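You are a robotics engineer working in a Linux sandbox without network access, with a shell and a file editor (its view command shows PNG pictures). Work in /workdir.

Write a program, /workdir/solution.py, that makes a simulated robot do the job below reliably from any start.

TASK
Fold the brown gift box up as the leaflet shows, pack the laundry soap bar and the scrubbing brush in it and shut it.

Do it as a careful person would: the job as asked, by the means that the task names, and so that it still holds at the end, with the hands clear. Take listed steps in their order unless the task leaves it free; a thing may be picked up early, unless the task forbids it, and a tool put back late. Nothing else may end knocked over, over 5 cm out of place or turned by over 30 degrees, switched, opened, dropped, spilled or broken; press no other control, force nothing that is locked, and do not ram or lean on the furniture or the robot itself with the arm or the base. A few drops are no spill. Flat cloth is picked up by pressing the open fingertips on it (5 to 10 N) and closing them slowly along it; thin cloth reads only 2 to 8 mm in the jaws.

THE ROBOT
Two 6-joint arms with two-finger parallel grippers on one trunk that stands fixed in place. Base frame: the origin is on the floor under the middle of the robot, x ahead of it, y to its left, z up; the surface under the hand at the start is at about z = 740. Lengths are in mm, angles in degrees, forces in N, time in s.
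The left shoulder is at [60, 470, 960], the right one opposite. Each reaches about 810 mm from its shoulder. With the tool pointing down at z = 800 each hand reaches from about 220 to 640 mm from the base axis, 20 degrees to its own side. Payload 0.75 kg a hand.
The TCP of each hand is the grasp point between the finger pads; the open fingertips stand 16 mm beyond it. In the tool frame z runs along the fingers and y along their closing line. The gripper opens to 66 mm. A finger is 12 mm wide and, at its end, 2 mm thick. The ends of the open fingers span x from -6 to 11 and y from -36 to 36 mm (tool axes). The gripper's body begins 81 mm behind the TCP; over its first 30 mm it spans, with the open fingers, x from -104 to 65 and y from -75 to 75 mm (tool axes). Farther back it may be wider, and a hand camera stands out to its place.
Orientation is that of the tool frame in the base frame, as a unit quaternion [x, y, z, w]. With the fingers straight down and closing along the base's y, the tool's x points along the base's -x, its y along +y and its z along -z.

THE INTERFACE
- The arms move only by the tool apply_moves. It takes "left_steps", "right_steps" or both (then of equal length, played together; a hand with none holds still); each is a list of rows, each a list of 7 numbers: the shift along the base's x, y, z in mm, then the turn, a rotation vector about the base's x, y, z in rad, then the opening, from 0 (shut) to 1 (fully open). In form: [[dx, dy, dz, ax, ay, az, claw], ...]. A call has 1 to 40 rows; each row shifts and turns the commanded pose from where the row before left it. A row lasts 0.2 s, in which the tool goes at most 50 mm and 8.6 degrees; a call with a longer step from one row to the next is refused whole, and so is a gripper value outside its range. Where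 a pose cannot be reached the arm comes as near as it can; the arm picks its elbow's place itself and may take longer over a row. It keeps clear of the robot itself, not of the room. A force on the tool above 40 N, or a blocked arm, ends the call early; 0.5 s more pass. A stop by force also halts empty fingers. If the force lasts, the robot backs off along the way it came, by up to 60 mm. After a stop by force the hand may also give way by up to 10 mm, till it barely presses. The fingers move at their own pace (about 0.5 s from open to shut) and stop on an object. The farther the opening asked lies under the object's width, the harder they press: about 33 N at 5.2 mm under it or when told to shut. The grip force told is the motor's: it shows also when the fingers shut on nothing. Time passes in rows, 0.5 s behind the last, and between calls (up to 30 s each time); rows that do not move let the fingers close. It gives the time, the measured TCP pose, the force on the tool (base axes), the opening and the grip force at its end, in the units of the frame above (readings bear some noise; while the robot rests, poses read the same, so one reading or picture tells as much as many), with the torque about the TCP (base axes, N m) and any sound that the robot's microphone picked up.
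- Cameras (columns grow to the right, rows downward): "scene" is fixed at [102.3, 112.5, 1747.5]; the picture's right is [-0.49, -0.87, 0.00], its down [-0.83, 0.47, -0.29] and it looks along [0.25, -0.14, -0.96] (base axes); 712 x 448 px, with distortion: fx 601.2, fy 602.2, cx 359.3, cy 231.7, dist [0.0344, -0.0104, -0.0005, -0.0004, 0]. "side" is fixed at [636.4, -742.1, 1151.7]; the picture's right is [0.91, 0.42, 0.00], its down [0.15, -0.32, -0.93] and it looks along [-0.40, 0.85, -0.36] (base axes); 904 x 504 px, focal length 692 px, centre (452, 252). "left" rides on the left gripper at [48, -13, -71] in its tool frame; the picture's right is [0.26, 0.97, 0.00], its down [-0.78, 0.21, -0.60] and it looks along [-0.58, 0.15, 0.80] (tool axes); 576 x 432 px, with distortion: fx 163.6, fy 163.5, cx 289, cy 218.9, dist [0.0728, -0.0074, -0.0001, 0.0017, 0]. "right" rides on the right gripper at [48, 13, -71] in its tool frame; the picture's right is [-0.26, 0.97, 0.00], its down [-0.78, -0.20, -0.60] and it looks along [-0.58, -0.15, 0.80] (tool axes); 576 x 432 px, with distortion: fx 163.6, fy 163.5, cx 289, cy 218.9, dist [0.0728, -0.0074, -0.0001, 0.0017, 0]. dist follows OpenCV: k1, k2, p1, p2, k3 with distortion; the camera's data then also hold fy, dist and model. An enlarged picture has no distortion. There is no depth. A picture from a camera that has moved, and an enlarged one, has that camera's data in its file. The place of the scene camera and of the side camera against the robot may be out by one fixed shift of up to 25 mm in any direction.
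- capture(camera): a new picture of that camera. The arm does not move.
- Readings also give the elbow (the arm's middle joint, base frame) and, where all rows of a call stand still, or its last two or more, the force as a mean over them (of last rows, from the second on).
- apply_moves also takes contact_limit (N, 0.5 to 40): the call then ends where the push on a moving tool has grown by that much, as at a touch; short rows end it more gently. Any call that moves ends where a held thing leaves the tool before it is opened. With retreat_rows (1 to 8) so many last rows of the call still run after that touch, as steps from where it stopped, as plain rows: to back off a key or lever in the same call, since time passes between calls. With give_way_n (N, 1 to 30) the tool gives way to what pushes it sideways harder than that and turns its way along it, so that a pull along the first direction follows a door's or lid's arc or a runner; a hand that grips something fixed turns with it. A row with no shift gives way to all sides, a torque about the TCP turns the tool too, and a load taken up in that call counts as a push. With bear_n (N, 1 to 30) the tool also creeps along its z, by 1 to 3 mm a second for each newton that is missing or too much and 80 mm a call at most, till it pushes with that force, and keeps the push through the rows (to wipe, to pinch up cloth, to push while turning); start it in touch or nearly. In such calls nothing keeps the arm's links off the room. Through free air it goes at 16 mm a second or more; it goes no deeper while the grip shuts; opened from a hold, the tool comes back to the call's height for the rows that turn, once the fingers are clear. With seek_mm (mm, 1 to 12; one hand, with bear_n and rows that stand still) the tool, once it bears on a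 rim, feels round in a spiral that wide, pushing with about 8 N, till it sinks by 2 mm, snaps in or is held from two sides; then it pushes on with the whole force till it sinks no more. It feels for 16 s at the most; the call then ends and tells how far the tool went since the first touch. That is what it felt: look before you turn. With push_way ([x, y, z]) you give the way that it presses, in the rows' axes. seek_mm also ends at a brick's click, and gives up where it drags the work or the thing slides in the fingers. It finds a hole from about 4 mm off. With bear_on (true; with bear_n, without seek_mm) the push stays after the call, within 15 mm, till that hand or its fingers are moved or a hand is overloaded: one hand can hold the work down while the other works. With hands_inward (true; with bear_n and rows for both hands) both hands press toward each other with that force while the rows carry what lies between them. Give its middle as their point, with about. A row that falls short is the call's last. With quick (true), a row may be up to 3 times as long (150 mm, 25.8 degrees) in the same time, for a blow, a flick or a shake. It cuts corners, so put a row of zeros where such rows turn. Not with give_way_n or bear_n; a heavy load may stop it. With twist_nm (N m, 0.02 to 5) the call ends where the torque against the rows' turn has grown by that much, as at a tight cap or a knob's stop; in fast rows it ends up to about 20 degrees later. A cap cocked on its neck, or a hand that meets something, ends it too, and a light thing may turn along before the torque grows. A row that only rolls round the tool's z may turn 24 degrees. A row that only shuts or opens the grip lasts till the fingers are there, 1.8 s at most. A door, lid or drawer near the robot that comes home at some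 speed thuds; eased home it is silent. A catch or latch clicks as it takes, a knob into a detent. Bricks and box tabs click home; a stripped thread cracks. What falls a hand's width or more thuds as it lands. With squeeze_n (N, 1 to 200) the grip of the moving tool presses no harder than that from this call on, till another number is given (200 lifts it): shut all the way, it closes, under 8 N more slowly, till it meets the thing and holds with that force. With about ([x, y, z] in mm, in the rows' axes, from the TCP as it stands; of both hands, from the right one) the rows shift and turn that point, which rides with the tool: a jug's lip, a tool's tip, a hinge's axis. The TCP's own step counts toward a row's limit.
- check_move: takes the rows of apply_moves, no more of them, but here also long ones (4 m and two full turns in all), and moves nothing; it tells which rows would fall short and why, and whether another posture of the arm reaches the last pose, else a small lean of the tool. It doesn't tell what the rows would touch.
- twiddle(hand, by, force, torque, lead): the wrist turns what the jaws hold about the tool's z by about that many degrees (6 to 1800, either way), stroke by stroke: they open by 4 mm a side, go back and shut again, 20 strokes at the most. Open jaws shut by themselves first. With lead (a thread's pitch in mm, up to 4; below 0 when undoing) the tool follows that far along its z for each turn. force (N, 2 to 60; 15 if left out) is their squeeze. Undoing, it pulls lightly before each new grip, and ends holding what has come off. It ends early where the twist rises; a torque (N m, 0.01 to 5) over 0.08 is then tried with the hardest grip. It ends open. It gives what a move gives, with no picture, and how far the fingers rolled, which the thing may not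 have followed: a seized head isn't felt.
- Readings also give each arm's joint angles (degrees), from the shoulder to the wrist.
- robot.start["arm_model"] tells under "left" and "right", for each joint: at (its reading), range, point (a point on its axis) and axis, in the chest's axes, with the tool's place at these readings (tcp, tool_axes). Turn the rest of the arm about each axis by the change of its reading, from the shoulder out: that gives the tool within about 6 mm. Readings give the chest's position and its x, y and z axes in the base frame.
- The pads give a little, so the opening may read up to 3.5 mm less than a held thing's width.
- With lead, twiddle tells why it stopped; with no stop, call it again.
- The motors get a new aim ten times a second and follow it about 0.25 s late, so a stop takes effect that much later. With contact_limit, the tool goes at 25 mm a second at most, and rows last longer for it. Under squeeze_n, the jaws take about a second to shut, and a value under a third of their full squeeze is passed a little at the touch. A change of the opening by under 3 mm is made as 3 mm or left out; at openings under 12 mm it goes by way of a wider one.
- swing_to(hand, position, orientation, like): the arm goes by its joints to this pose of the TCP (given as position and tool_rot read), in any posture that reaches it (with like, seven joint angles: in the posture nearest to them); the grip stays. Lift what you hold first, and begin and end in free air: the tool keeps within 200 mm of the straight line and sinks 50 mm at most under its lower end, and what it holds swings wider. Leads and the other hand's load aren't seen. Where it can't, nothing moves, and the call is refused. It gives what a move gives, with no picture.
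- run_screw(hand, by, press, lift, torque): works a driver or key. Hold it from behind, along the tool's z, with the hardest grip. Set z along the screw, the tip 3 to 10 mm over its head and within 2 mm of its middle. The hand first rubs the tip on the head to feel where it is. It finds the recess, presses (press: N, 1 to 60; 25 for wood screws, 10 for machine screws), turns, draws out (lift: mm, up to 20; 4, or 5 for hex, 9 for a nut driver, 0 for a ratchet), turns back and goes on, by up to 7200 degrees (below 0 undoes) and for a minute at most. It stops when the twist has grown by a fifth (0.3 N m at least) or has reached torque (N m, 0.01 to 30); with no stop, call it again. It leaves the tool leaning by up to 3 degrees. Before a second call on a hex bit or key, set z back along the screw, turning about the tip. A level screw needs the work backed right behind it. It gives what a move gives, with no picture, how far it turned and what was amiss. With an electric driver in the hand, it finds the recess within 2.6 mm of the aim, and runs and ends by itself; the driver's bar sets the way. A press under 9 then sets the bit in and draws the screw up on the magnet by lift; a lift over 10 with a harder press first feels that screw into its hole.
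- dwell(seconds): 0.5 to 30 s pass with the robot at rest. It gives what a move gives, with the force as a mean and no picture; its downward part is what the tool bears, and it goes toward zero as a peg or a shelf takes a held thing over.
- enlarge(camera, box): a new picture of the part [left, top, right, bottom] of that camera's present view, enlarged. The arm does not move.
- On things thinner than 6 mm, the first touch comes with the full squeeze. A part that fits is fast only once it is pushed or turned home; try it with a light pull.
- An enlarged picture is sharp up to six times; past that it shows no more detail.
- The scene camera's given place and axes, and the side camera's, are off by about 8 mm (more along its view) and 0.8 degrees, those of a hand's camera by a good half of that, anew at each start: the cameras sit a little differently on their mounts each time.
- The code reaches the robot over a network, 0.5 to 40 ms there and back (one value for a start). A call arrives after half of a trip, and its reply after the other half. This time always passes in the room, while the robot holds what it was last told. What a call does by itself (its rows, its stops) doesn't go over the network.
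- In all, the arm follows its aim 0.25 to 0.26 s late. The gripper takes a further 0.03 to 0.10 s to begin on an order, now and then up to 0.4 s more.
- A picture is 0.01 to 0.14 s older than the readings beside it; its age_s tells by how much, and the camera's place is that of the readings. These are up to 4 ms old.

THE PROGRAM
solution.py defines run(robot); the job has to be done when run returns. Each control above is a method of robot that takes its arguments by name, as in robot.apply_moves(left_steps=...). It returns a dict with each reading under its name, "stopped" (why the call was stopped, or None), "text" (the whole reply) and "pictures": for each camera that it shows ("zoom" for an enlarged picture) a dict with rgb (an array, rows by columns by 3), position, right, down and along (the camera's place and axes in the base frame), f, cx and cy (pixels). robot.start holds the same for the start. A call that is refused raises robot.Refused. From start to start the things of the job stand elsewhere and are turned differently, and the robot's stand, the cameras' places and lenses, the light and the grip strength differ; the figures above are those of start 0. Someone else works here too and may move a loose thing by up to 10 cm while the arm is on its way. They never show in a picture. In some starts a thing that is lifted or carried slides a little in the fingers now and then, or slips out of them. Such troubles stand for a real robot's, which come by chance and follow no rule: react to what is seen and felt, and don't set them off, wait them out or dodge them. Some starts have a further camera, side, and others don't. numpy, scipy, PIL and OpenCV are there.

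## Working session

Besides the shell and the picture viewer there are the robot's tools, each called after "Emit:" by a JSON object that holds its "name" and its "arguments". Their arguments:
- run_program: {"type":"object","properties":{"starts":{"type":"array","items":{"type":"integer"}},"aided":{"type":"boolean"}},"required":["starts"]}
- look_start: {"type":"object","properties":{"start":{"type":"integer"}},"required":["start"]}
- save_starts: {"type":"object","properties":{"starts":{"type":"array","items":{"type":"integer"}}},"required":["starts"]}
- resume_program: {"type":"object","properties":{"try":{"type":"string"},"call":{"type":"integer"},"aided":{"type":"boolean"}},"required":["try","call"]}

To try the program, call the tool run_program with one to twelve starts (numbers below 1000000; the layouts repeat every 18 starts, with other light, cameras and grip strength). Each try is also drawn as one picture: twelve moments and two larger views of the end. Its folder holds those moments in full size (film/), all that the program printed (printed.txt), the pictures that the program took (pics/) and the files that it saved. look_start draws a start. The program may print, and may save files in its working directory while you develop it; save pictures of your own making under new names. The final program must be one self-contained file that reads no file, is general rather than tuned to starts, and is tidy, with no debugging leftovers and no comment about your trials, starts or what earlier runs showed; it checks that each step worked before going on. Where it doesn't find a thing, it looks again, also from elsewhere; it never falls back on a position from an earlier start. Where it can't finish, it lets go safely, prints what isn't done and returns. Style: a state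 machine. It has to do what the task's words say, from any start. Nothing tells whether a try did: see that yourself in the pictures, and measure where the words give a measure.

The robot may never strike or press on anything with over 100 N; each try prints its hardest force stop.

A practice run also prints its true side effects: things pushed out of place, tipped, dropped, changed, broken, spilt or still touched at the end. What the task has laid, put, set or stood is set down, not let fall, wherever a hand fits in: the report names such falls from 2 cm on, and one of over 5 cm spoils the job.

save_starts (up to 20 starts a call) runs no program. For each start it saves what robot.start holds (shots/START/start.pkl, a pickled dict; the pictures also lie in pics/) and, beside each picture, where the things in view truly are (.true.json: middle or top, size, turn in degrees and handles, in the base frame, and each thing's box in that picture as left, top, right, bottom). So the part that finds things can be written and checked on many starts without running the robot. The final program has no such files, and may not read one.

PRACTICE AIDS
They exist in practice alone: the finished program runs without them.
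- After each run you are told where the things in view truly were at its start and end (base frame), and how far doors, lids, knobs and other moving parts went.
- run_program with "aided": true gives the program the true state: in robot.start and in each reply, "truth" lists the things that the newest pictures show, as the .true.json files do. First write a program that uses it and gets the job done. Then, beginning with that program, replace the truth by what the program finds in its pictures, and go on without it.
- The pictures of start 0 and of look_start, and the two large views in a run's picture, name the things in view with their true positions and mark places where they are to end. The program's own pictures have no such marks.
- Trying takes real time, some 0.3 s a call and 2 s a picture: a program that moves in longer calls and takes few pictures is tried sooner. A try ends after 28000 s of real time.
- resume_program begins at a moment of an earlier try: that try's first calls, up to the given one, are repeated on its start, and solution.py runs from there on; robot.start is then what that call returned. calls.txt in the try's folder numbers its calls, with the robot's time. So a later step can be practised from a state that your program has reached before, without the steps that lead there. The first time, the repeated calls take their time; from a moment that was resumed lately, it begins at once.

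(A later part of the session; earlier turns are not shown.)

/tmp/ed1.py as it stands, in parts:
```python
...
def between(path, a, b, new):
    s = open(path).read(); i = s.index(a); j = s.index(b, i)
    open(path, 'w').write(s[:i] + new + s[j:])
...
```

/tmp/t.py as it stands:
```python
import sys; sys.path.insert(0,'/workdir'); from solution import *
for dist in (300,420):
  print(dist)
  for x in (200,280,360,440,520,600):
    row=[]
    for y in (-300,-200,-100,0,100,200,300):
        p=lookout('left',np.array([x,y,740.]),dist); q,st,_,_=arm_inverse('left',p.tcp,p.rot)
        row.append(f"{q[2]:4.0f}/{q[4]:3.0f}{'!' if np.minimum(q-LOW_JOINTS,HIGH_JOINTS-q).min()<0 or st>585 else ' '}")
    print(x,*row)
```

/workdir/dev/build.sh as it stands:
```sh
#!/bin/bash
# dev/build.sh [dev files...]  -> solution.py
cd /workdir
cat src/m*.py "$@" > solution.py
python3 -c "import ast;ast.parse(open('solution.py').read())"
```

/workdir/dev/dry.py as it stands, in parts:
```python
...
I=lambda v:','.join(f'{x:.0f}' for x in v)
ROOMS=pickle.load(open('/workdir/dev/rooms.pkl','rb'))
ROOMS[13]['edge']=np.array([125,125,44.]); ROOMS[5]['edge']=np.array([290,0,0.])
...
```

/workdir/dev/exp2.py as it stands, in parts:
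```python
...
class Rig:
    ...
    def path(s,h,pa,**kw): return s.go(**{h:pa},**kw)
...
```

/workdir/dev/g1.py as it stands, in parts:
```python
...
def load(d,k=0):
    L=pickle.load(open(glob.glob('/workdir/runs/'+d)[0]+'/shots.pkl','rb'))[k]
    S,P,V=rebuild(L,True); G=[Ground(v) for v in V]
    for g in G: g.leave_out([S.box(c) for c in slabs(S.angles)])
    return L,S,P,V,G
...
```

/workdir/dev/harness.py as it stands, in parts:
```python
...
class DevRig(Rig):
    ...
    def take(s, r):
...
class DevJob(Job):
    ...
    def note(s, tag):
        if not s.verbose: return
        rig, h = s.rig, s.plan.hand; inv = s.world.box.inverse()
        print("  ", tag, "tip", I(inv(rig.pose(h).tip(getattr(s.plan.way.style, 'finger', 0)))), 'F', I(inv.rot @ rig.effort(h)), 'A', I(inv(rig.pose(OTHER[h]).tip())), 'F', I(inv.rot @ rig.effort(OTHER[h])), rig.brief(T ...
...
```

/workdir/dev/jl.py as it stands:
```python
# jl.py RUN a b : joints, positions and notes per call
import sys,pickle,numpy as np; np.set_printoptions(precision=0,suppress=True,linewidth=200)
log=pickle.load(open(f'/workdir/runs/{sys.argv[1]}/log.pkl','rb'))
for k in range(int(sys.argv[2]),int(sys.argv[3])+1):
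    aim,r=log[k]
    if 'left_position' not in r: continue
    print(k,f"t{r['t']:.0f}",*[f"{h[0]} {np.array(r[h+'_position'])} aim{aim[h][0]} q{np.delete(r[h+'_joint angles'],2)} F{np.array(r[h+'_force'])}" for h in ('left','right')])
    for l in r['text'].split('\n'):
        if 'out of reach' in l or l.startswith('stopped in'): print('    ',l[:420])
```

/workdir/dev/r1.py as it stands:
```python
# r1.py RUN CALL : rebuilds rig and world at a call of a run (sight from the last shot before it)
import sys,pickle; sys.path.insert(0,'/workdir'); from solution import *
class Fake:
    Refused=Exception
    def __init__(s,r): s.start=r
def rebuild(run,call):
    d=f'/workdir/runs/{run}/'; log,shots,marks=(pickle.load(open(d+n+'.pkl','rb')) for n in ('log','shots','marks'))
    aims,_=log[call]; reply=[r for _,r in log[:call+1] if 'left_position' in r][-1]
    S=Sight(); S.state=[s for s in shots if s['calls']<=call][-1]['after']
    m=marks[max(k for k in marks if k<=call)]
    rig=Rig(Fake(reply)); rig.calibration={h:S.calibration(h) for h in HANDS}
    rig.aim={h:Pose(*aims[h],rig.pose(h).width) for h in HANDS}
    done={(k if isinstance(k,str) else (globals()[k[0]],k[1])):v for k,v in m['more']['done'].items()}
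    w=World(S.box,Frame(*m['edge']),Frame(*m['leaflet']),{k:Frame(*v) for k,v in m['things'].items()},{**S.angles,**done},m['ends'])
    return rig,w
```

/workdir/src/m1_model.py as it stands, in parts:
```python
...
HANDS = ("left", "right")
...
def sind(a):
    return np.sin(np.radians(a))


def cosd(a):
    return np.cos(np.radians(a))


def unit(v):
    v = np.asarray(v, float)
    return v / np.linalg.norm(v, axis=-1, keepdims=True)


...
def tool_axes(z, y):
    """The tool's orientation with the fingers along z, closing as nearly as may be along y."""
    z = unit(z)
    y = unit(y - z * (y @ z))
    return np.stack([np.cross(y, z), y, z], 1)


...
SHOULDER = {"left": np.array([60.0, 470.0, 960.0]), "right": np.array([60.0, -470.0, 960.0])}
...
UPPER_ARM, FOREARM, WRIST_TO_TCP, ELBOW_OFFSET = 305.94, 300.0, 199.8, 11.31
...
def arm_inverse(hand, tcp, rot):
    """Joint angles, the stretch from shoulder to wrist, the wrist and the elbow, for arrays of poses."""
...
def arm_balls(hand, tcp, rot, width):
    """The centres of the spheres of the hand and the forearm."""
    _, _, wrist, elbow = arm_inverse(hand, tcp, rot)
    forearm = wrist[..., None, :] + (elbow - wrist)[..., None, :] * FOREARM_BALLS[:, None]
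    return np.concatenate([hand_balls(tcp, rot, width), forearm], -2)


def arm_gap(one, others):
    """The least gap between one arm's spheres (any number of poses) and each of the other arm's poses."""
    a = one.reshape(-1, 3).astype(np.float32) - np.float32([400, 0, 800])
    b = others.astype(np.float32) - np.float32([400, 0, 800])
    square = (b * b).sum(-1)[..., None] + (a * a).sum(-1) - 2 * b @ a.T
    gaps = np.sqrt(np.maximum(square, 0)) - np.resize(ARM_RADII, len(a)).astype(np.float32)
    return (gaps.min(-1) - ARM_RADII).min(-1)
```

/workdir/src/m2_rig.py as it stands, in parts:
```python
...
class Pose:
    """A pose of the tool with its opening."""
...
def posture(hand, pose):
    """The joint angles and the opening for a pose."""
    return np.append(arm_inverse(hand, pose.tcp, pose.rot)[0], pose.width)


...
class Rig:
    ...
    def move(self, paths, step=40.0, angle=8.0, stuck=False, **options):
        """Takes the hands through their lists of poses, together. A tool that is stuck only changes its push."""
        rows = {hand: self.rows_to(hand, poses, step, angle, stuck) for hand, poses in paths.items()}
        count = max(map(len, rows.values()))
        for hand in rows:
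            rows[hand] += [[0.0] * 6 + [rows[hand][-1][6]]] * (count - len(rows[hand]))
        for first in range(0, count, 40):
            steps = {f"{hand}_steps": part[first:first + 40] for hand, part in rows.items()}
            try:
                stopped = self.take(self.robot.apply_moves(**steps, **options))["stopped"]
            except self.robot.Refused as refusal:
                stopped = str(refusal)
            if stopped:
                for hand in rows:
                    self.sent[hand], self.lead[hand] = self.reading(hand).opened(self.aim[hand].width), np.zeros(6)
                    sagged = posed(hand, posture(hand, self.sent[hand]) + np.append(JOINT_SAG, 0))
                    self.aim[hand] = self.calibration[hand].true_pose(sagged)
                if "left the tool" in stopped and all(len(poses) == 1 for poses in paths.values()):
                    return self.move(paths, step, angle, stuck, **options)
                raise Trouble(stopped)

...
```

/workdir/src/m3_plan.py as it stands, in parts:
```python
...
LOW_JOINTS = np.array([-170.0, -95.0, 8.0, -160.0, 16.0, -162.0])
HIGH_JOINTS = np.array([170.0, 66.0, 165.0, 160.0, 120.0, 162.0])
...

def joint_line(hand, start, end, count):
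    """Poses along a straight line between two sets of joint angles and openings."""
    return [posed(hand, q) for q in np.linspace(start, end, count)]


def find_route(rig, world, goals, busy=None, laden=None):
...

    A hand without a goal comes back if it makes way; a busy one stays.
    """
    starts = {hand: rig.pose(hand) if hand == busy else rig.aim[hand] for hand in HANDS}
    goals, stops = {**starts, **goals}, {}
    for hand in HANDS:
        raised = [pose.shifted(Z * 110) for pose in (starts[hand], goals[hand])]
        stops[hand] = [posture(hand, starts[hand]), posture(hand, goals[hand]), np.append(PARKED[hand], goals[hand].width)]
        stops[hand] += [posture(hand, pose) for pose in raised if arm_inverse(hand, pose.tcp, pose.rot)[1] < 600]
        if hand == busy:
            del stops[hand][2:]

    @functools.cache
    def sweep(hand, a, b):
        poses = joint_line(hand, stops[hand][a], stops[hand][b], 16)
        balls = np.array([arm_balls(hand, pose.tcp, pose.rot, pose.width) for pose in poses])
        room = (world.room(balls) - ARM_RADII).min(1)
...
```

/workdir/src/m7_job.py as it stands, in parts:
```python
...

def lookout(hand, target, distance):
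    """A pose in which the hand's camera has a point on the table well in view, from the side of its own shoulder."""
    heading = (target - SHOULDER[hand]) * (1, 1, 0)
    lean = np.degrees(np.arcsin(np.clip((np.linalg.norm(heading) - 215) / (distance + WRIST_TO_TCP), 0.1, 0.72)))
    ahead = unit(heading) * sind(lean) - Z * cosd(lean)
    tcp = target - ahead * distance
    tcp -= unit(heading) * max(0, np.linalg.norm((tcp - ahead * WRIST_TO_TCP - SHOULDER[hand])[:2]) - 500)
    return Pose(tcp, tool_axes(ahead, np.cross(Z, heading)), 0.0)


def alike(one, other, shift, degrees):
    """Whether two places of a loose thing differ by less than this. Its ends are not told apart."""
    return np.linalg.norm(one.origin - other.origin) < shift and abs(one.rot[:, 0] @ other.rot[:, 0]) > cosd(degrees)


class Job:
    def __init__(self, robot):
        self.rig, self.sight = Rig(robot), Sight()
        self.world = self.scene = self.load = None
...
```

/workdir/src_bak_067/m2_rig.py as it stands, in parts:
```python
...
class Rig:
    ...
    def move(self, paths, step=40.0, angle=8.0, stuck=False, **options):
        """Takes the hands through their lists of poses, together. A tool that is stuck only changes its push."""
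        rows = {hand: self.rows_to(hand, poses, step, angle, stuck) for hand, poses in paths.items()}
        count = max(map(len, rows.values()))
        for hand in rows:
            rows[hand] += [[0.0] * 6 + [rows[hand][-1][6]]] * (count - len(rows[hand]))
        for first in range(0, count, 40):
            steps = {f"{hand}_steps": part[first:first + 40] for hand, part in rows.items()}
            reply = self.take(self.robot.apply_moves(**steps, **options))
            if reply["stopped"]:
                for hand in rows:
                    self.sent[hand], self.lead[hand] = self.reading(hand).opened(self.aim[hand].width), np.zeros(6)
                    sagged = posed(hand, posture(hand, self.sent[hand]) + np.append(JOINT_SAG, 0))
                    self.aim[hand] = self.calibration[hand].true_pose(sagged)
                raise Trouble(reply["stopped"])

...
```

```bash
cd /workdir; cat > /tmp/e6.py <<'E'
import sys; sys.path.insert(0,'/workdir/dev'); from ed import *
between(J,'def lookout(','def alike(','''def lookout(hand, target, distance):
    """A pose in which the hand's camera has a point on the table well in view, from the side of its own shoulder.

    The hand leans as much as it can without the wrist coming straight.
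    """
    heading = (target - SHOULDER[hand]) * (1, 1, 0)
    most = np.degrees(np.arcsin(np.clip((np.linalg.norm(heading) - 215) / (distance + WRIST_TO_TCP), 0.1, 0.72)))
    for lean in np.arange(most, 0, -1.5):
        ahead = unit(heading) * sind(lean) - Z * cosd(lean)
        tcp = target - ahead * distance
        tcp -= unit(heading) * max(0, np.linalg.norm((tcp - ahead * WRIST_TO_TCP - SHOULDER[hand])[:2]) - 500)
        pose = Pose(tcp, tool_axes(ahead, np.cross(Z, heading)), 0.0)
        if posture(hand, pose)[4] > 21:
            break
    return pose


''')
sub(P,'''def joint_line(''','''def can_take(hand, pose):
    q, stretch, _, _ = arm_inverse(hand, pose.tcp, pose.rot)
    return stretch < 600 and (q > LOW_JOINTS - 2).all() and (q < HIGH_JOINTS + 2).all()


def joint_line(''')
sub(P,'if arm_inverse(hand, pose.tcp, pose.rot)[1] < 600]','if can_take(hand, pose)]')
sub(R,'''                stopped = self.take(self.robot.apply_moves(**steps, **options))["stopped"]
''','''                reply = self.take(self.robot.apply_moves(**steps, **options))
                stopped = reply["stopped"] or ("out of reach" in reply["text"] and "an arm fell short of its pose")
''')
E
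python3 /tmp/e6.py;  dev/build.sh dev/harness.py; python3 /tmp/t.py | head -7; cat > /tmp/t2.py <<'E'
import sys; sys.path.insert(0,'/workdir'); from solution import *
for dist in (300,350,400,420):
  print(dist)
  for x in (200,280,360,440,520,600):
    row=[]
    for y in (-300,-200,-100,0,100,200,300):
        p=[lookout(h,np.array([x,y,740.]),dist) for h in HANDS]; b=[arm_balls(h,q.tcp,q.rot,0) for h,q in zip(HANDS,p)]
        row.append(f"{arm_gap(b[0],b[1][None])[0]:4.0f}")
    print(x,*row)
E
python3 /tmp/t2.py | head -14; python3 - <<'E'
import pickle,glob,numpy as np
# low q5 other than at surveys
for f in sorted(glob.glob('/workdir/runs/071*/log.pkl')):
    log=pickle.load(open(f,'rb')); out=[]
    for h in ('left','right'):
        out+=[(h[0],k,round(r[h+'_joint angles'][5]),round(r[h+'_position'][2])) for k,(_,r) in enumerate(log) if 'left_position' in r and r[h+'_joint angles'][5]<13 and r[h+'_position'][2]<915]
    print(f[-20:-8],out[:12])
E
```

```text
300
200   91/ 25   109/ 24   130/ 21   134/ 37   126/ 59   122/ 75   126/ 84 
280   89/ 23   108/ 22   125/ 22   137/ 28   129/ 52   123/ 68   121/ 79 
360   85/ 22   101/ 24   118/ 23   135/ 21   132/ 41   127/ 58   123/ 69 
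440   75/ 26    95/ 24   109/ 24   126/ 22   138/ 24   132/ 43   127/ 55 
520   75/ 26    86/ 24   101/ 24   115/ 23   129/ 21   138/ 23   134/ 37 
600   75/ 26    75/ 26    94/ 21   105/ 23   116/ 23   126/ 22   133/ 21 
300
200  122  113  176  210  176  113  122
280  135  149  191  246  191  149  135
360  155  168  206  257  206  168  155
440  166  192  223  231  223  192  166
520  205  215  212  208  212  215  205
600  232  193  200  198  200  193  232
350
200  171  171  230  213  230  171  171
280  182  197  247  248  247  197  182
360  190  214  259  290  259  214  190
440  197  236  268  320  268  236  197
520  207  253  281  284  281  253  207
600  242  245  254  253  254  245  242
/071_start19 []
/071_start24 []
/071_start27 []
/071_start28 []
/071_start33 []
/071_start37 []
/071_start42 []
/071_start45 []
/071_start46 []
/071_start51 []
```

```bash
cd /workdir
cat > dev/final.sh <<'E'
#!/bin/bash
# the program without the dev notes
cd /workdir; cat src/m*.py | grep -v '^ *job\.note(' | grep -v '^ *if note: note(' | sed 's/, note=job\.note//; s/, note=None//' > solution.py
python3 -c "import solution" && ! grep -n 'note[(=]' solution.py | grep -v note_trouble
E
chmod +x dev/final.sh; dev/final.sh; echo rc $?; wc -l solution.py; dev/build.sh dev/harness.py; python3 -c "import solution"
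```

```text
rc 0
2751 solution.py
```

Emit:
{"name": "run_program", "arguments": {"starts": [54,38,39,40,41,43,44,47,48,49,50,53], "aided": true}}

```text
start 54: the program ran to its end; ended at 1002 s after 753 calls; force stops 1, the hardest at 47 N; side effects: none; picture: runs/073_start54/film.png
truly, at the start (base frame, mm): brown gift box middle [335.0, 76.0, 741.0], turned -25.0 degrees; laundry soap bar middle [299.0, -271.0, 754.0], turned 88.0 degrees; brown gift box inside top [335.0, 78.0, 743.0], turned -25.0 degrees; scrubbing brush middle [428.0, -247.0, 755.0], turned -18.0 degrees; brown gift box left side middle [226.0, 128.0, 741.0], turned to -0.0 degrees (shut 90.0, open 0.0); brown gift box front wall middle [290.0, -19.0, 741.0], turned to -0.0 degrees (shut 90.0, open 0.0); brown gift box left front ear middle [182.0, 35.0, 741.0], turned to -0.0 degrees (shut 90.0, open 0.0); brown gift box wall top middle [276.0, -48.0, 741.0], turned to -0.0 degrees (shut 90.0, open 0.0); brown gift box back wall middle [380.0, 172.0, 741.0], turned to -0.0 degrees (shut 90.0, open 0.0); brown gift box inner wall middle [263.0, -76.0, 741.0], turned to -0.0 degrees (shut 90.0, open 0.0); brown gift box left back ear middle [270.0, 220.0, 741.0], turned to 0.0 degrees (shut 90.0, open 0.0); brown gift box right front ear middle [399.0, -68.0, 741.0], turned to -0.0 degrees (shut 90.0, open 0.0); brown gift box right side middle [443.0, 25.0, 741.0], turned to -0.0 degrees (shut 90.0, open 0.0); brown gift box right back ear middle [487.0, 118.0, 741.0], turned to 0.0 degrees (shut 90.0, open 0.0); brown gift box lid middle [422.0, 262.0, 741.0], turned to 0.0 degrees (shut 90.0, open 0.0); brown gift box left lid wing middle [325.0, 311.0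, 741.0], turned to 0.0 degrees (shut 90.0, open 0.0)
truly, at the end (base frame, mm): brown gift box middle [328.0, -25.0, 741.0], turned -26.0 degrees; laundry soap bar middle [360.0, -30.0, 757.0], turned -117.0 degrees; brown gift box inside top [329.0, -24.0, 743.0], turned -26.0 degrees; scrubbing brush middle [301.0, -1.0, 758.0], turned -115.0 degrees; brown gift box wall top middle [295.0, -91.0, 799.0], turned to 89.2 degrees (shut 90.0, open 0.0); brown gift box left back ear middle [305.0, 68.0, 769.0], turned to 89.5 degrees (shut 90.0, open 0.0); brown gift box left lid wing middle [252.0, 18.0, 773.0], turned to 89.9 degrees (shut 90.0, open 0.0); brown gift box left side middle [247.0, 15.0, 770.0], turned to 91.3 degrees (shut 90.0, open 0.0); brown gift box front wall middle [294.0, -94.0, 770.0], turned to 89.5 degrees (shut 90.0, open 0.0); brown gift box inner wall middle [297.0, -88.0, 771.0], turned to 90.1 degrees (shut 90.0, open 0.0); brown gift box left front ear middle [240.0, -64.0, 769.0], turned to 89.6 degrees (shut 90.0, open 0.0); brown gift box lid flap middle [299.0, -83.0, 768.0], turned to 85.1 degrees (shut 90.0, open 0.0); brown gift box right front ear middle [351.0, -118.0, 770.0], turned to 89.6 degrees (shut 90.0, open 0.0); brown gift box lid middle [331.0, -19.0, 795.0], turned to 94.7 degrees (shut 90.0, open 0.0); brown gift box back wall middle [362.0, 45.0, 770.0], turned to 87.9 degrees (shut 90.0, open 0.0); brown gift box right back ear middle [416.0, 13.0, 770.0], turned to 89.5 degrees (shut 90.0, open 0.0)
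truly, parts that move: brown gift box left side turns from 90 (shut) to 0 (open) degrees: -0 at the start, -0 to 161 on the way, 91.3 at the end; brown gift box front wall turns from 90 (shut) to 0 (open) degrees: -0 at the start, -0.1 to 90.5 on the way, 89.5 at the end; brown gift box left front ear turns from 90 (shut) to 0 (open) degrees: -0 at the start, -76.7 to 172 on the way, 89.6 at the end; brown gift box wall top turns from 90 (shut) to 0 (open) degrees: -0 at the start, -0.5 to 90.5 on the way, 89.2 at the end; brown gift box back wall turns from 90 (shut) to 0 (open) degrees: -0 at the start, -1.4 to 90.4 on the way, 87.9 at the end; brown gift box inner wall turns from 90 (shut) to 0 (open) degrees: -0 at the start, -0.1 to 110.9 on the way, 90.1 at the end; brown gift box left back ear turns from 90 (shut) to 0 (open) degrees: 0 at the start, -77.6 to 172 on the way, 89.5 at the end; brown gift box right front ear turns from 90 (shut) to 0 (open) degrees: -0 at the start, -64.7 to 172 on the way, 89.6 at the end

start 38: the program ran to its end; ended at 902 s after 674 calls; force stops 1, the hardest at 40 N; side effects: none; picture: runs/073_start38/film.png
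truly, at the start (base frame, mm): brown gift box middle [441.0, 229.0, 741.0], turned 59.0 degrees; laundry soap bar middle [592.0, -75.0, 754.0], turned 164.0 degrees; brown gift box inside top [439.0, 230.0, 743.0], turned 59.0 degrees; scrubbing brush middle [432.0, -23.0, 755.0], turned -107.0 degrees; brown gift box back wall middle [350.0, 283.0, 741.0], turned to -0.0 degrees (shut 90.0, open 0.0); brown gift box left back ear middle [291.0, 179.0, 741.0], turned to 0.0 degrees (shut 90.0, open 0.0); brown gift box left side middle [379.0, 126.0, 741.0], turned to 0.0 degrees (shut 90.0, open 0.0); brown gift box lid middle [265.0, 335.0, 741.0], turned to 0.0 degrees (shut 90.0, open 0.0); brown gift box left lid wing middle [206.0, 243.0, 741.0], turned to 0.0 degrees (shut 90.0, open 0.0); brown gift box right back ear middle [414.0, 385.0, 741.0], turned to 0.0 degrees (shut 90.0, open 0.0); brown gift box right side middle [503.0, 332.0, 741.0], turned to -0.0 degrees (shut 90.0, open 0.0); brown gift box front wall middle [531.0, 175.0, 741.0], turned to -0.0 degrees (shut 90.0, open 0.0); brown gift box left front ear middle [467.0, 74.0, 741.0], turned to -0.0 degrees (shut 90.0, open 0.0); brown gift box right lid wing middle [318.0, 430.0, 741.0], turned to 0.0 degrees (shut 90.0, open 0.0); brown gift box wall top middle [558.0, 159.0, 741.0], turned to -0.0 degrees (shut 90.0, open 0.0); brown gift box lid flap middle [183.0, 384.0, 741.0], turned to 0.0 degrees (shut 90.0, open 0.0)
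truly, at the end (base frame, mm): brown gift box middle [433.0, -66.0, 742.0], turned 3.0 degrees; laundry soap bar middle [665.0, -185.0, 754.0], turned 175.0 degrees; brown gift box inside top [433.0, -64.0, 743.0], turned 3.0 degrees; scrubbing brush middle [621.0, -285.0, 755.0], turned -162.0 degrees; brown gift box left front ear middle [375.0, -143.0, 770.0], turned to 89.6 degrees (shut 90.0, open 0.0); brown gift box left side middle [341.0, -71.0, 770.0], turned to 89.3 degrees (shut 90.0, open 0.0); brown gift box wall top middle [437.0, -139.0, 798.0], turned to 91.0 degrees (shut 90.0, open 0.0); brown gift box inner wall middle [437.0, -135.0, 770.0], turned to 88.3 degrees (shut 90.0, open 0.0); brown gift box front wall middle [438.0, -142.0, 770.0], turned to 89.5 degrees (shut 90.0, open 0.0); brown gift box left back ear middle [366.0, 3.0, 770.0], turned to 91.2 degrees (shut 90.0, open 0.0); brown gift box right front ear middle [499.0, -135.0, 769.0], turned to 89.6 degrees (shut 90.0, open 0.0); brown gift box right side middle [524.0, -60.0, 770.0], turned to 91.3 degrees (shut 90.0, open 0.0); brown gift box right back ear middle [490.0, 11.0, 769.0], turned to 89.4 degrees (shut 90.0, open 0.0); brown gift box back wall middle [427.0, 39.0, 742.0], turned to -0.1 degrees (shut 90.0, open 0.0); brown gift box left lid wing middle [312.0, 136.0, 742.0], turned to 1.3 degrees (shut 90.0, open 0.0); brown gift box lid middle [421.0, 139.0, 741.0], turned to 0.1 degrees (shut 90.0, open 0.0)
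truly, parts that move: brown gift box back wall turns from 90 (shut) to 0 (open) degrees: -0 at the start, -2.2 to 3 on the way, -0.1 at the end; brown gift box left back ear turns from 90 (shut) to 0 (open) degrees: 0 at the start, -30.7 to 172 on the way, 91.2 at the end; brown gift box left side turns from 90 (shut) to 0 (open) degrees: 0 at the start, 0 to 149.8 on the way, 89.3 at the end; brown gift box lid turns from 90 (shut) to 0 (open) degrees: 0 at the start, -1.4 to 1.6 on the way, 0.1 at the end; brown gift box left lid wing turns from 90 (shut) to 0 (open) degrees: 0 at the start, 0 to 1.3 on the way, 1.3 at the end; brown gift box right back ear turns from 90 (shut) to 0 (open) degrees: 0 at the start, -78.6 to 172 on the way, 89.4 at the end; brown gift box right side turns from 90 (shut) to 0 (open) degrees: -0 at the start, -0 to 161.3 on the way, 91.3 at the end; brown gift box front wall turns from 90 (shut) to 0 (open) degrees: -0 at the start, -0.1 to 90.5 on the way, 89.5 at the end

start 39: the program ran to its end; ended at 1070 s after 766 calls; force stops 0; side effects: none; picture: runs/073_start39/film.png
truly, at the start (base frame, mm): brown gift box middle [429.0, 33.0, 741.0], turned -4.0 degrees; laundry soap bar middle [600.0, -265.0, 754.0], turned 159.0 degrees; brown gift box inside top [429.0, 34.0, 743.0], turned -4.0 degrees; scrubbing brush middle [469.0, -245.0, 755.0], turned -35.0 degrees; brown gift box left side middle [309.0, 41.0, 741.0], turned to 0.0 degrees (shut 90.0, open 0.0); brown gift box left back ear middle [315.0, 143.0, 741.0], turned to 0.0 degrees (shut 90.0, open 0.0); brown gift box back wall middle [435.0, 138.0, 741.0], turned to -0.0 degrees (shut 90.0, open 0.0); brown gift box left front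 ear middle [302.0, -62.0, 741.0], turned to -0.0 degrees (shut 90.0, open 0.0); brown gift box inner wall middle [418.0, -135.0, 741.0], turned to -0.0 degrees (shut 90.0, open 0.0); brown gift box left lid wing middle [334.0, 248.0, 741.0], turned to 0.0 degrees (shut 90.0, open 0.0); brown gift box front wall middle [422.0, -72.0, 741.0], turned to -0.0 degrees (shut 90.0, open 0.0); brown gift box lid middle [442.0, 238.0, 741.0], turned to 0.0 degrees (shut 90.0, open 0.0); brown gift box wall top middle [420.0, -104.0, 741.0], turned to -0.0 degrees (shut 90.0, open 0.0); brown gift box right side middle [548.0, 25.0, 741.0], turned to -0.0 degrees (shut 90.0, open 0.0); brown gift box right back ear middle [555.0, 127.0, 741.0], turned to 0.0 degrees (shut 90.0, open 0.0); brown gift box right front ear middle [542.0, -77.0, 741.0], turned to -0.0 degrees (shut 90.0, open 0.0)
truly, at the end (base frame, mm): brown gift box middle [394.0, 5.0, 741.0], turned -38.0 degrees; laundry soap bar middle [430.0, -2.0, 757.0], turned -126.0 degrees; brown gift box inside top [395.0, 6.0, 743.0], turned -38.0 degrees; scrubbing brush middle [377.0, 44.0, 758.0], turned -130.0 degrees; brown gift box wall top middle [348.0, -53.0, 798.0], turned to 91.6 degrees (shut 90.0, open 0.0); brown gift box left lid wing middle [330.0, 60.0, 773.0], turned to 95.7 degrees (shut 90.0, open 0.0); brown gift box left side middle [322.0, 61.0, 770.0], turned to 91.3 degrees (shut 90.0, open 0.0); brown gift box left back ear middle [390.0, 100.0, 769.0], turned to 89.5 degrees (shut 90.0, open 0.0); brown gift box front wall middle [346.0, -56.0, 770.0], turned to 89.5 degrees (shut 90.0, open 0.0); brown gift box inner wall middle [351.0, -50.0, 770.0], turned to 87.7 degrees (shut 90.0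, open 0.0); brown gift box lid flap middle [353.0, -47.0, 768.0], turned to 85.1 degrees (shut 90.0, open 0.0); brown gift box right front ear middle [397.0, -91.0, 769.0], turned to 89.6 degrees (shut 90.0, open 0.0); brown gift box left front ear middle [300.0, -15.0, 769.0], turned to 89.6 degrees (shut 90.0, open 0.0); brown gift box lid middle [398.0, 10.0, 795.0], turned to 94.7 degrees (shut 90.0, open 0.0); brown gift box back wall middle [441.0, 66.0, 770.0], turned to 87.9 degrees (shut 90.0, open 0.0); brown gift box right lid wing middle [464.0, -45.0, 773.0], turned to 92.3 degrees (shut 90.0, open 0.0)
truly, parts that move: brown gift box left side turns from 90 (shut) to 0 (open) degrees: 0 at the start, 0 to 161.1 on the way, 91.3 at the end; brown gift box left back ear turns from 90 (shut) to 0 (open) degrees: 0 at the start, -77.7 to 172 on the way, 89.5 at the end; brown gift box back wall turns from 90 (shut) to 0 (open) degrees: -0 at the start, -1.3 to 90.5 on the way, 87.9 at the end; brown gift box left front ear turns from 90 (shut) to 0 (open) degrees: -0 at the start, -76.6 to 172 on the way, 89.6 at the end; brown gift box inner wall turns from 90 (shut) to 0 (open) degrees: -0 at the start, -0 to 110.7 on the way, 87.7 at the end; brown gift box left lid wing turns from 90 (shut) to 0 (open) degrees: 0 at the start, 0 to 172 on the way, 95.7 at the end; brown gift box front wall turns from 90 (shut) to 0 (open) degrees: -0 at the start, -0.3 to 90.6 on the way, 89.5 at the end; brown gift box lid turns from 90 (shut) to 0 (open) degrees: 0 at the start, -0.7 to 94.7 on the way, 94.7 at the end

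start 40: the program ran to its end; ended at 977 s after 708 calls; force stops 0; side effects: none; picture: runs/073_start40/film.png
truly, at the start (base frame, mm): brown gift box middle [490.0, 21.0, 741.0], turned 4.0 degrees; laundry soap bar middle [438.0, -277.0, 754.0], turned -160.0 degrees; brown gift box inside top [490.0, 23.0, 743.0], turned 4.0 degrees; scrubbing brush middle [594.0, -252.0, 755.0], turned 152.0 degrees; brown gift box left side middle [370.0, 13.0, 741.0], turned to 0.0 degrees (shut 90.0, open 0.0); brown gift box left back ear middle [363.0, 115.0, 741.0], turned to 0.0 degrees (shut 90.0, open 0.0); brown gift box inner wall middle [502.0, -147.0, 741.0], turned to -0.0 degrees (shut 90.0, open 0.0); brown gift box left front ear middle [378.0, -90.0, 741.0], turned to -0.0 degrees (shut 90.0, open 0.0); brown gift box back wall middle [483.0, 126.0, 741.0], turned to -0.0 degrees (shut 90.0, open 0.0); brown gift box wall top middle [500.0, -116.0, 741.0], turned to -0.0 degrees (shut 90.0, open 0.0); brown gift box left lid wing middle [367.0, 222.0, 741.0], turned to 0.0 degrees (shut 90.0, open 0.0); brown gift box front wall middle [498.0, -84.0, 741.0], turned to -0.0 degrees (shut 90.0, open 0.0); brown gift box lid middle [476.0, 226.0, 741.0], turned to 0.0 degrees (shut 90.0, open 0.0); brown gift box right side middle [610.0, 29.0, 741.0], turned to -0.0 degrees (shut 90.0, open 0.0); brown gift box right front ear middle [617.0, -73.0, 741.0], turned to -0.0 degrees (shut 90.0, open 0.0); brown gift box right back ear middle [603.0, 132.0, 741.0], turned to 0.0 degrees (shut 90.0, open 0.0)
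truly, at the end (base frame, mm): brown gift box middle [414.0, 3.0, 741.0], turned -29.0 degrees; laundry soap bar middle [438.0, -277.0, 754.0], turned -160.0 degrees; brown gift box inside top [415.0, 5.0, 743.0], turned -29.0 degrees; scrubbing brush middle [565.0, -304.0, 762.0], turned 158.0 degrees; brown gift box left lid wing middle [430.0, 208.0, 818.0], turned to 92.6 degrees (shut 90.0, open 0.0); brown gift box lid flap middle [544.0, 234.0, 850.0], turned to 47.7 degrees (shut 90.0, open 0.0); brown gift box right front ear middle [431.0, -91.0, 769.0], turned to 89.6 degrees (shut 90.0, open 0.0); brown gift box right side middle [493.0, -42.0, 770.0], turned to 91.2 degrees (shut 90.0, open 0.0); brown gift box wall top middle [378.0, -61.0, 798.0], turned to 93.9 degrees (shut 90.0, open 0.0); brown gift box lid middle [508.0, 171.0, 797.0], turned to -0.7 degrees (shut 90.0, open 0.0); brown gift box front wall middle [376.0, -64.0, 770.0], turned to 89.5 degrees (shut 90.0, open 0.0); brown gift box inner wall middle [379.0, -58.0, 770.0], turned to 85.4 degrees (shut 90.0, open 0.0); brown gift box left back ear middle [396.0, 98.0, 769.0], turned to 88.4 degrees (shut 90.0, open 0.0); brown gift box right back ear middle [502.0, 34.0, 769.0], turned to 95.3 degrees (shut 90.0, open 0.0)
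truly, parts that move: brown gift box left side turns from 90 (shut) to 0 (open) degrees: 0 at the start, 0 to 160.6 on the way, 91.3 at the end; brown gift box left back ear turns from 90 (shut) to 0 (open) degrees: 0 at the start, -75.5 to 172 on the way, 88.4 at the end; brown gift box inner wall turns from 90 (shut) to 0 (open) degrees: -0 at the start, -0 to 109.7 on the way, 85.4 at the end; brown gift box left front ear turns from 90 (shut) to 0 (open) degrees: -0 at the start, -75.6 to 172 on the way, 89.6 at the end; brown gift box back wall turns from 90 (shut) to 0 (open) degrees: -0 at the start, -2.1 to 84.6 on the way, 25.8 at the end; brown gift box wall top turns from 90 (shut) to 0 (open) degrees: -0 at the start, -0.6 to 96.9 on the way, 93.9 at the end; brown gift box left lid wing turns from 90 (shut) to 0 (open) degrees: 0 at the start, 0 to 172 on the way, 92.6 at the end; brown gift box front wall turns from 90 (shut) to 0 (open) degrees: -0 at the start, -0.2 to 90.5 on the way, 89.5 at the end

start 41: the program ran to its end; ended at 986 s after 732 calls; force stops 1, the hardest at 46 N; side effects: none; picture: runs/073_start41/film.png
truly, at the start (base frame, mm): brown gift box middle [468.0, -27.0, 741.0], turned -5.0 degrees; laundry soap bar middle [328.0, -262.0, 754.0], turned -50.0 degrees; brown gift box inside top [468.0, -25.0, 743.0], turned -5.0 degrees; scrubbing brush middle [510.0, -340.0, 755.0], turned 28.0 degrees; brown gift box inner wall middle [453.0, -195.0, 741.0], turned to -0.0 degrees (shut 90.0, open 0.0); brown gift box wall top middle [456.0, -164.0, 741.0], turned to -0.0 degrees (shut 90.0, open 0.0); brown gift box front wall middle [459.0, -132.0, 741.0], turned to -0.0 degrees (shut 90.0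, open 0.0); brown gift box left back ear middle [357.0, 85.0, 741.0], turned to 0.0 degrees (shut 90.0, open 0.0); brown gift box left side middle [348.0, -17.0, 741.0], turned to 0.0 degrees (shut 90.0, open 0.0); brown gift box left front ear middle [339.0, -119.0, 741.0], turned to -0.0 degrees (shut 90.0, open 0.0); brown gift box right front ear middle [578.0, -140.0, 741.0], turned to -0.0 degrees (shut 90.0, open 0.0); brown gift box left lid wing middle [377.0, 190.0, 741.0], turned to 0.0 degrees (shut 90.0, open 0.0); brown gift box back wall middle [477.0, 78.0, 741.0], turned to -0.0 degrees (shut 90.0, open 0.0); brown gift box lid middle [485.0, 177.0, 741.0], turned to 0.0 degrees (shut 90.0, open 0.0); brown gift box right side middle [587.0, -37.0, 741.0], turned to -0.0 degrees (shut 90.0, open 0.0); brown gift box lid flap middle [493.0, 272.0, 741.0], turned to 0.0 degrees (shut 90.0, open 0.0)
truly, at the end (base frame, mm): brown gift box middle [394.0, -3.0, 741.0], turned -39.0 degrees; laundry soap bar middle [425.0, -19.0, 757.0], turned 52.0 degrees; brown gift box inside top [395.0, -2.0, 743.0], turned -39.0 degrees; scrubbing brush middle [377.0, 24.0, 758.0], turned 50.0 degrees; brown gift box wall top middle [348.0, -60.0, 798.0], turned to 94.7 degrees (shut 90.0, open 0.0); brown gift box left lid wing middle [331.0, 54.0, 773.0], turned to 95.4 degrees (shut 90.0, open 0.0); brown gift box left side middle [323.0, 54.0, 770.0], turned to 90.0 degrees (shut 90.0, open 0.0); brown gift box front wall middle [346.0, -63.0, 770.0], turned to 89.5 degrees (shut 90.0, open 0.0); brown gift box left back ear middle [392.0, 93.0, 770.0], turned to 89.5 degrees (shut 90.0, open 0.0); brown gift box inner wall middle [350.0, -57.0, 770.0],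 turned to 84.5 degrees (shut 90.0, open 0.0); brown gift box right front ear middle [396.0, -100.0, 770.0], turned to 89.6 degrees (shut 90.0, open 0.0); brown gift box lid flap middle [353.0, -54.0, 768.0], turned to 85.1 degrees (shut 90.0, open 0.0); brown gift box left front ear middle [299.0, -21.0, 770.0], turned to 89.6 degrees (shut 90.0, open 0.0); brown gift box lid middle [398.0, 2.0, 795.0], turned to 94.7 degrees (shut 90.0, open 0.0); brown gift box back wall middle [443.0, 57.0, 770.0], turned to 87.9 degrees (shut 90.0, open 0.0); brown gift box right lid wing middle [463.0, -54.0, 773.0], turned to 94.0 degrees (shut 90.0, open 0.0)
truly, parts that move: brown gift box inner wall turns from 90 (shut) to 0 (open) degrees: -0 at the start, -0.1 to 108.5 on the way, 84.5 at the end; brown gift box wall top turns from 90 (shut) to 0 (open) degrees: -0 at the start, -0.1 to 97.1 on the way, 94.7 at the end; brown gift box front wall turns from 90 (shut) to 0 (open) degrees: -0 at the start, -0.1 to 90.5 on the way, 89.5 at the end; brown gift box left back ear turns from 90 (shut) to 0 (open) degrees: 0 at the start, -76.3 to 172 on the way, 89.5 at the end; brown gift box left side turns from 90 (shut) to 0 (open) degrees: 0 at the start, 0 to 161.7 on the way, 90 at the end; brown gift box left front ear turns from 90 (shut) to 0 (open) degrees: -0 at the start, -76.4 to 172 on the way, 89.6 at the end; brown gift box right front ear turns from 90 (shut) to 0 (open) degrees: -0 at the start, -77 to 172 on the way, 89.6 at the end; brown gift box left lid wing turns from 90 (shut) to 0 (open) degrees: 0 at the start, 0 to 172 on the way, 95.4 at the end

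start 43: the program ran to its end; ended at 1237 s after 922 calls; force stops 1, the hardest at 40 N; side effects: none; picture: runs/073_start43/film.png
truly, at the start (base frame, mm): brown gift box middle [450.0, 24.0, 741.0], turned -2.0 degrees; laundry soap bar middle [411.0, -309.0, 754.0], turned -38.0 degrees; brown gift box inside top [450.0, 26.0, 743.0], turned -2.0 degrees; scrubbing brush middle [617.0, -281.0, 755.0], turned -100.0 degrees; brown gift box left side middle [330.0, 28.0, 741.0], turned to 0.0 degrees (shut 90.0, open 0.0); brown gift box left front ear middle [326.0, -75.0, 741.0], turned to -0.0 degrees (shut 90.0, open 0.0); brown gift box left back ear middle [333.0, 130.0, 741.0], turned to 0.0 degrees (shut 90.0, open 0.0); brown gift box inner wall middle [444.0, -145.0, 741.0], turned to -0.0 degrees (shut 90.0, open 0.0); brown gift box front wall middle [446.0, -81.0, 741.0], turned to -0.0 degrees (shut 90.0, open 0.0); brown gift box back wall middle [453.0, 129.0, 741.0], turned to -0.0 degrees (shut 90.0, open 0.0); brown gift box wall top middle [445.0, -113.0, 741.0], turned to -0.0 degrees (shut 90.0, open 0.0); brown gift box left lid wing middle [348.0, 236.0, 741.0], turned to 0.0 degrees (shut 90.0, open 0.0); brown gift box lid middle [456.0, 229.0, 741.0], turned to 0.0 degrees (shut 90.0, open 0.0); brown gift box right side middle [570.0, 20.0, 741.0], turned to -0.0 degrees (shut 90.0, open 0.0); brown gift box right front ear middle [566.0, -83.0, 741.0], turned to -0.0 degrees (shut 90.0, open 0.0); brown gift box right back ear middle [573.0, 123.0, 741.0], turned to 0.0 degrees (shut 90.0, open 0.0)
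truly, at the end (base frame, mm): brown gift box middle [381.0, 17.0, 741.0], turned -28.0 degrees; laundry soap bar middle [417.0, 5.0, 757.0], turned -115.0 degrees; brown gift box inside top [382.0, 18.0, 743.0], turned -28.0 degrees; scrubbing brush middle [359.0, 40.0, 758.0], turned -117.0 degrees; brown gift box wall top middle [347.0, -49.0, 798.0], turned to 93.5 degrees (shut 90.0, open 0.0); brown gift box left lid wing middle [307.0, 61.0, 773.0], turned to 90.3 degrees (shut 90.0, open 0.0); brown gift box left back ear middle [360.0, 110.0, 770.0], turned to 89.5 degrees (shut 90.0, open 0.0); brown gift box left side middle [300.0, 59.0, 770.0], turned to 90.2 degrees (shut 90.0, open 0.0); brown gift box front wall middle [346.0, -52.0, 770.0], turned to 89.5 degrees (shut 90.0, open 0.0); brown gift box inner wall middle [349.0, -45.0, 770.0], turned to 85.7 degrees (shut 90.0, open 0.0); brown gift box left front ear middle [293.0, -20.0, 770.0], turned to 89.6 degrees (shut 90.0, open 0.0); brown gift box lid flap middle [351.0, -41.0, 768.0], turned to 85.1 degrees (shut 90.0, open 0.0); brown gift box right front ear middle [403.0, -77.0, 770.0], turned to 89.6 degrees (shut 90.0, open 0.0); brown gift box lid middle [385.0, 23.0, 795.0], turned to 94.7 degrees (shut 90.0, open 0.0); brown gift box back wall middle [417.0, 85.0, 770.0], turned to 87.9 degrees (shut 90.0, open 0.0); brown gift box right lid wing middle [459.0, -19.0, 773.0], turned to 93.8 degrees (shut 90.0, open 0.0)
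truly, parts that move: brown gift box left side turns from 90 (shut) to 0 (open) degrees: 0 at the start, 0 to 161.5 on the way, 90.2 at the end; brown gift box left front ear turns from 90 (shut) to 0 (open) degrees: -0 at the start, -78.9 to 172 on the way, 89.6 at the end; brown gift box left back ear turns from 90 (shut) to 0 (open) degrees: 0 at the start, -78.9 to 172 on the way, 89.5 at the end; brown gift box inner wall turns from 90 (shut) to 0 (open) degrees: -0 at the start, -0 to 110.5 on the way, 85.7 at the end; brown gift box front wall turns from 90 (shut) to 0 (open) degrees: -0 at the start, -0.1 to 90.5 on the way, 89.5 at the end; brown gift box back wall turns from 90 (shut) to 0 (open) degrees: -0 at the start, -1 to 90.5 on the way, 87.9 at the end; brown gift box wall top turns from 90 (shut) to 0 (open) degrees: -0 at the start, -0.7 to 98.1 on the way, 93.5 at the end; brown gift box left lid wing turns from 90 (shut) to 0 (open) degrees: 0 at the start, 0 to 172 on the way, 90.3 at the end

start 44: the program ran to its end; ended at 1161 s after 837 calls; force stops 0; side effects: none; picture: runs/073_start44/film.png
truly, at the start (base frame, mm): brown gift box middle [372.0, -11.0, 741.0], turned -12.0 degrees; laundry soap bar middle [309.0, -364.0, 754.0], turned -177.0 degrees; brown gift box inside top [372.0, -9.0, 743.0], turned -12.0 degrees; scrubbing brush middle [487.0, -254.0, 755.0], turned -123.0 degrees; brown gift box back wall middle [394.0, 92.0, 741.0], turned to -0.0 degrees (shut 90.0, open 0.0); brown gift box left side middle [254.0, 15.0, 741.0], turned to 0.0 degrees (shut 90.0, open 0.0); brown gift box front wall middle [350.0, -114.0, 741.0], turned to -0.0 degrees (shut 90.0, open 0.0); brown gift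 box left back ear middle [276.0, 115.0, 741.0], turned to 0.0 degrees (shut 90.0, open 0.0); brown gift box right side middle [489.0, -36.0, 741.0], turned to -0.0 degrees (shut 90.0, open 0.0); brown gift box left front ear middle [233.0, -86.0, 741.0], turned to -0.0 degrees (shut 90.0, open 0.0); brown gift box wall top middle [343.0, -145.0, 741.0], turned to -0.0 degrees (shut 90.0, open 0.0); brown gift box right back ear middle [511.0, 65.0, 741.0], turned to 0.0 degrees (shut 90.0, open 0.0); brown gift box inner wall middle [337.0, -175.0, 741.0], turned to -0.0 degrees (shut 90.0, open 0.0); brown gift box right front ear middle [468.0, -136.0, 741.0], turned to -0.0 degrees (shut 90.0, open 0.0); brown gift box lid middle [415.0, 190.0, 741.0], turned to 0.0 degrees (shut 90.0, open 0.0); brown gift box left lid wing middle [309.0, 216.0, 741.0], turned to 0.0 degrees (shut 90.0, open 0.0)
truly, at the end (base frame, mm): brown gift box middle [321.0, 62.0, 741.0], turned -170.0 degrees; laundry soap bar middle [294.0, 54.0, 757.0], turned 101.0 degrees; brown gift box inside top [321.0, 61.0, 743.0], turned -170.0 degrees; scrubbing brush middle [361.0, 51.0, 758.0], turned 100.0 degrees; brown gift box right back ear middle [273.0, -20.0, 769.0], turned to 90.0 degrees (shut 90.0, open 0.0); brown gift box wall top middle [308.0, 135.0, 798.0], turned to 91.7 degrees (shut 90.0, open 0.0); brown gift box back wall middle [335.0, -14.0, 770.0], turned to 88.0 degrees (shut 90.0, open 0.0); brown gift box right front ear middle [247.0, 124.0, 769.0], turned to 89.6 degrees (shut 90.0, open 0.0); brown gift box right lid wing middle [237.0, 43.0, 773.0], turned to 91.9 degrees (shut 90.0, open 0.0); brown gift box right side middle [232.0, 46.0, 770.0], turned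 to 91.3 degrees (shut 90.0, open 0.0); brown gift box front wall middle [307.0, 138.0, 770.0], turned to 89.5 degrees (shut 90.0, open 0.0); brown gift box lid middle [322.0, 56.0, 795.0], turned to 94.6 degrees (shut 90.0, open 0.0); brown gift box inner wall middle [309.0, 131.0, 770.0], turned to 87.6 degrees (shut 90.0, open 0.0); brown gift box lid flap middle [309.0, 127.0, 768.0], turned to 85.2 degrees (shut 90.0, open 0.0); brown gift box left front ear middle [369.0, 146.0, 770.0], turned to 89.6 degrees (shut 90.0, open 0.0); brown gift box left back ear middle [395.0, 1.0, 770.0], turned to 89.5 degrees (shut 90.0, open 0.0)
truly, parts that move: brown gift box back wall turns from 90 (shut) to 0 (open) degrees: -0 at the start, -1.1 to 90.5 on the way, 88 at the end; brown gift box left side turns from 90 (shut) to 0 (open) degrees: 0 at the start, 0 to 161.5 on the way, 89.7 at the end; brown gift box front wall turns from 90 (shut) to 0 (open) degrees: -0 at the start, -0.2 to 90.5 on the way, 89.5 at the end; brown gift box left back ear turns from 90 (shut) to 0 (open) degrees: 0 at the start, -78.8 to 172 on the way, 89.5 at the end; brown gift box right side turns from 90 (shut) to 0 (open) degrees: -0 at the start, -0 to 158.8 on the way, 91.3 at the end; brown gift box left front ear turns from 90 (shut) to 0 (open) degrees: -0 at the start, -75.8 to 170.5 on the way, 89.6 at the end; brown gift box wall top turns from 90 (shut) to 0 (open) degrees: -0 at the start, -1.8 to 97.3 on the way, 91.7 at the end; brown gift box right back ear turns from 90 (shut) to 0 (open) degrees: 0 at the start, -70.5 to 172 on the way, 90 at the end

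start 47: the program ran to its end; ended at 1075 s after 786 calls; force stops 0; side effects: none; picture: runs/073_start47/film.png
truly, at the start (base frame, mm): brown gift box middle [323.0, 115.0, 741.0], turned -170.0 degrees; laundry soap bar middle [389.0, -311.0, 754.0], turned 79.0 degrees; brown gift box inside top [323.0, 113.0, 743.0], turned -170.0 degrees; scrubbing brush middle [521.0, -266.0, 755.0], turned 75.0 degrees; brown gift box lid flap middle [375.0, -181.0, 741.0], turned to 0.0 degrees (shut 90.0, open 0.0); brown gift box lid middle [358.0, -87.0, 741.0], turned to 0.0 degrees (shut 90.0, open 0.0); brown gift box left lid wing middle [466.0, -72.0, 741.0], turned to 0.0 degrees (shut 90.0, open 0.0); brown gift box right lid wing middle [252.0, -110.0, 741.0], turned to 0.0 degrees (shut 90.0, open 0.0); brown gift box back wall middle [341.0, 11.0, 741.0], turned to -0.0 degrees (shut 90.0, open 0.0); brown gift box right side middle [204.0, 94.0, 741.0], turned to 0.0 degrees (shut 90.0, open 0.0); brown gift box right back ear middle [222.0, -7.0, 741.0], turned to 0.0 degrees (shut 90.0, open 0.0); brown gift box front wall middle [305.0, 218.0, 741.0], turned to -0.0 degrees (shut 90.0, open 0.0); brown gift box right front ear middle [187.0, 195.0, 741.0], turned to -0.0 degrees (shut 90.0, open 0.0); brown gift box left side middle [441.0, 135.0, 741.0], turned to 0.0 degrees (shut 90.0, open 0.0); brown gift box left back ear middle [459.0, 34.0, 741.0], turned to 0.0 degrees (shut 90.0, open 0.0); brown gift box wall top middle [299.0, 250.0, 741.0], turned to -0.0 degrees (shut 90.0, open 0.0)
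truly, at the end (base frame, mm): brown gift box middle [364.0, -17.0, 741.0], turned -152.0 degrees; laundry soap bar middle [336.0, -39.0, 757.0], turned -68.0 degrees; brown gift box inside top [365.0, -18.0, 743.0], turned -152.0 degrees; scrubbing brush middle [396.0, -3.0, 758.0], turned -61.0 degrees; brown gift box wall top middle [330.0, 48.0, 798.0], turned to 92.5 degrees (shut 90.0, open 0.0); brown gift box right back ear middle [344.0, -111.0, 770.0], turned to 89.5 degrees (shut 90.0, open 0.0); brown gift box right lid wing middle [291.0, -61.0, 773.0], turned to 92.4 degrees (shut 90.0, open 0.0); brown gift box right side middle [284.0, -60.0, 770.0], turned to 90.3 degrees (shut 90.0, open 0.0); brown gift box front wall middle [328.0, 51.0, 770.0], turned to 89.5 degrees (shut 90.0, open 0.0); brown gift box inner wall middle [332.0, 45.0, 770.0], turned to 86.7 degrees (shut 90.0, open 0.0); brown gift box right front ear middle [275.0, 19.0, 770.0], turned to 89.6 degrees (shut 90.0, open 0.0); brown gift box lid flap middle [334.0, 41.0, 768.0], turned to 85.1 degrees (shut 90.0, open 0.0); brown gift box left front ear middle [385.0, 77.0, 770.0], turned to 89.6 degrees (shut 90.0, open 0.0); brown gift box lid middle [368.0, -23.0, 795.0], turned to 94.7 degrees (shut 90.0, open 0.0); brown gift box back wall middle [401.0, -85.0, 770.0], turned to 87.9 degrees (shut 90.0, open 0.0); brown gift box left lid wing middle [442.0, 20.0, 773.0], turned to 94.1 degrees (shut 90.0, open 0.0)
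truly, parts that move: brown gift box lid flap turns from 90 (shut) to 0 (open) degrees: 0 at the start, 0 to 96.7 on the way, 85.1 at the end; brown gift box lid turns from 90 (shut) to 0 (open) degrees: 0 at the start, -3.1 to 94.7 on the way, 94.7 at the end; brown gift box left lid wing turns from 90 (shut) to 0 (open) degrees: 0 at the start, 0 to 172 on the way, 94.1 at the end; brown gift box right lid wing turns from 90 (shut) to 0 (open) degrees: 0 at the start, 0 to 172 on the way, 92.4 at the end; brown gift box back wall turns from 90 (shut) to 0 (open) degrees: -0 at the start, -4.9 to 90.5 on the way, 87.9 at the end; brown gift box right side turns from 90 (shut) to 0 (open) degrees: 0 at the start, 0 to 161.2 on the way, 90.3 at the end; brown gift box right back ear turns from 90 (shut) to 0 (open) degrees: 0 at the start, -78.1 to 172 on the way, 89.5 at the end; brown gift box front wall turns from 90 (shut) to 0 (open) degrees: -0 at the start, -0.1 to 90.6 on the way, 89.5 at the end

start 48: the program ran to its end; ended at 1102 s after 797 calls; force stops 0; side effects: none; picture: runs/073_start48/film.png
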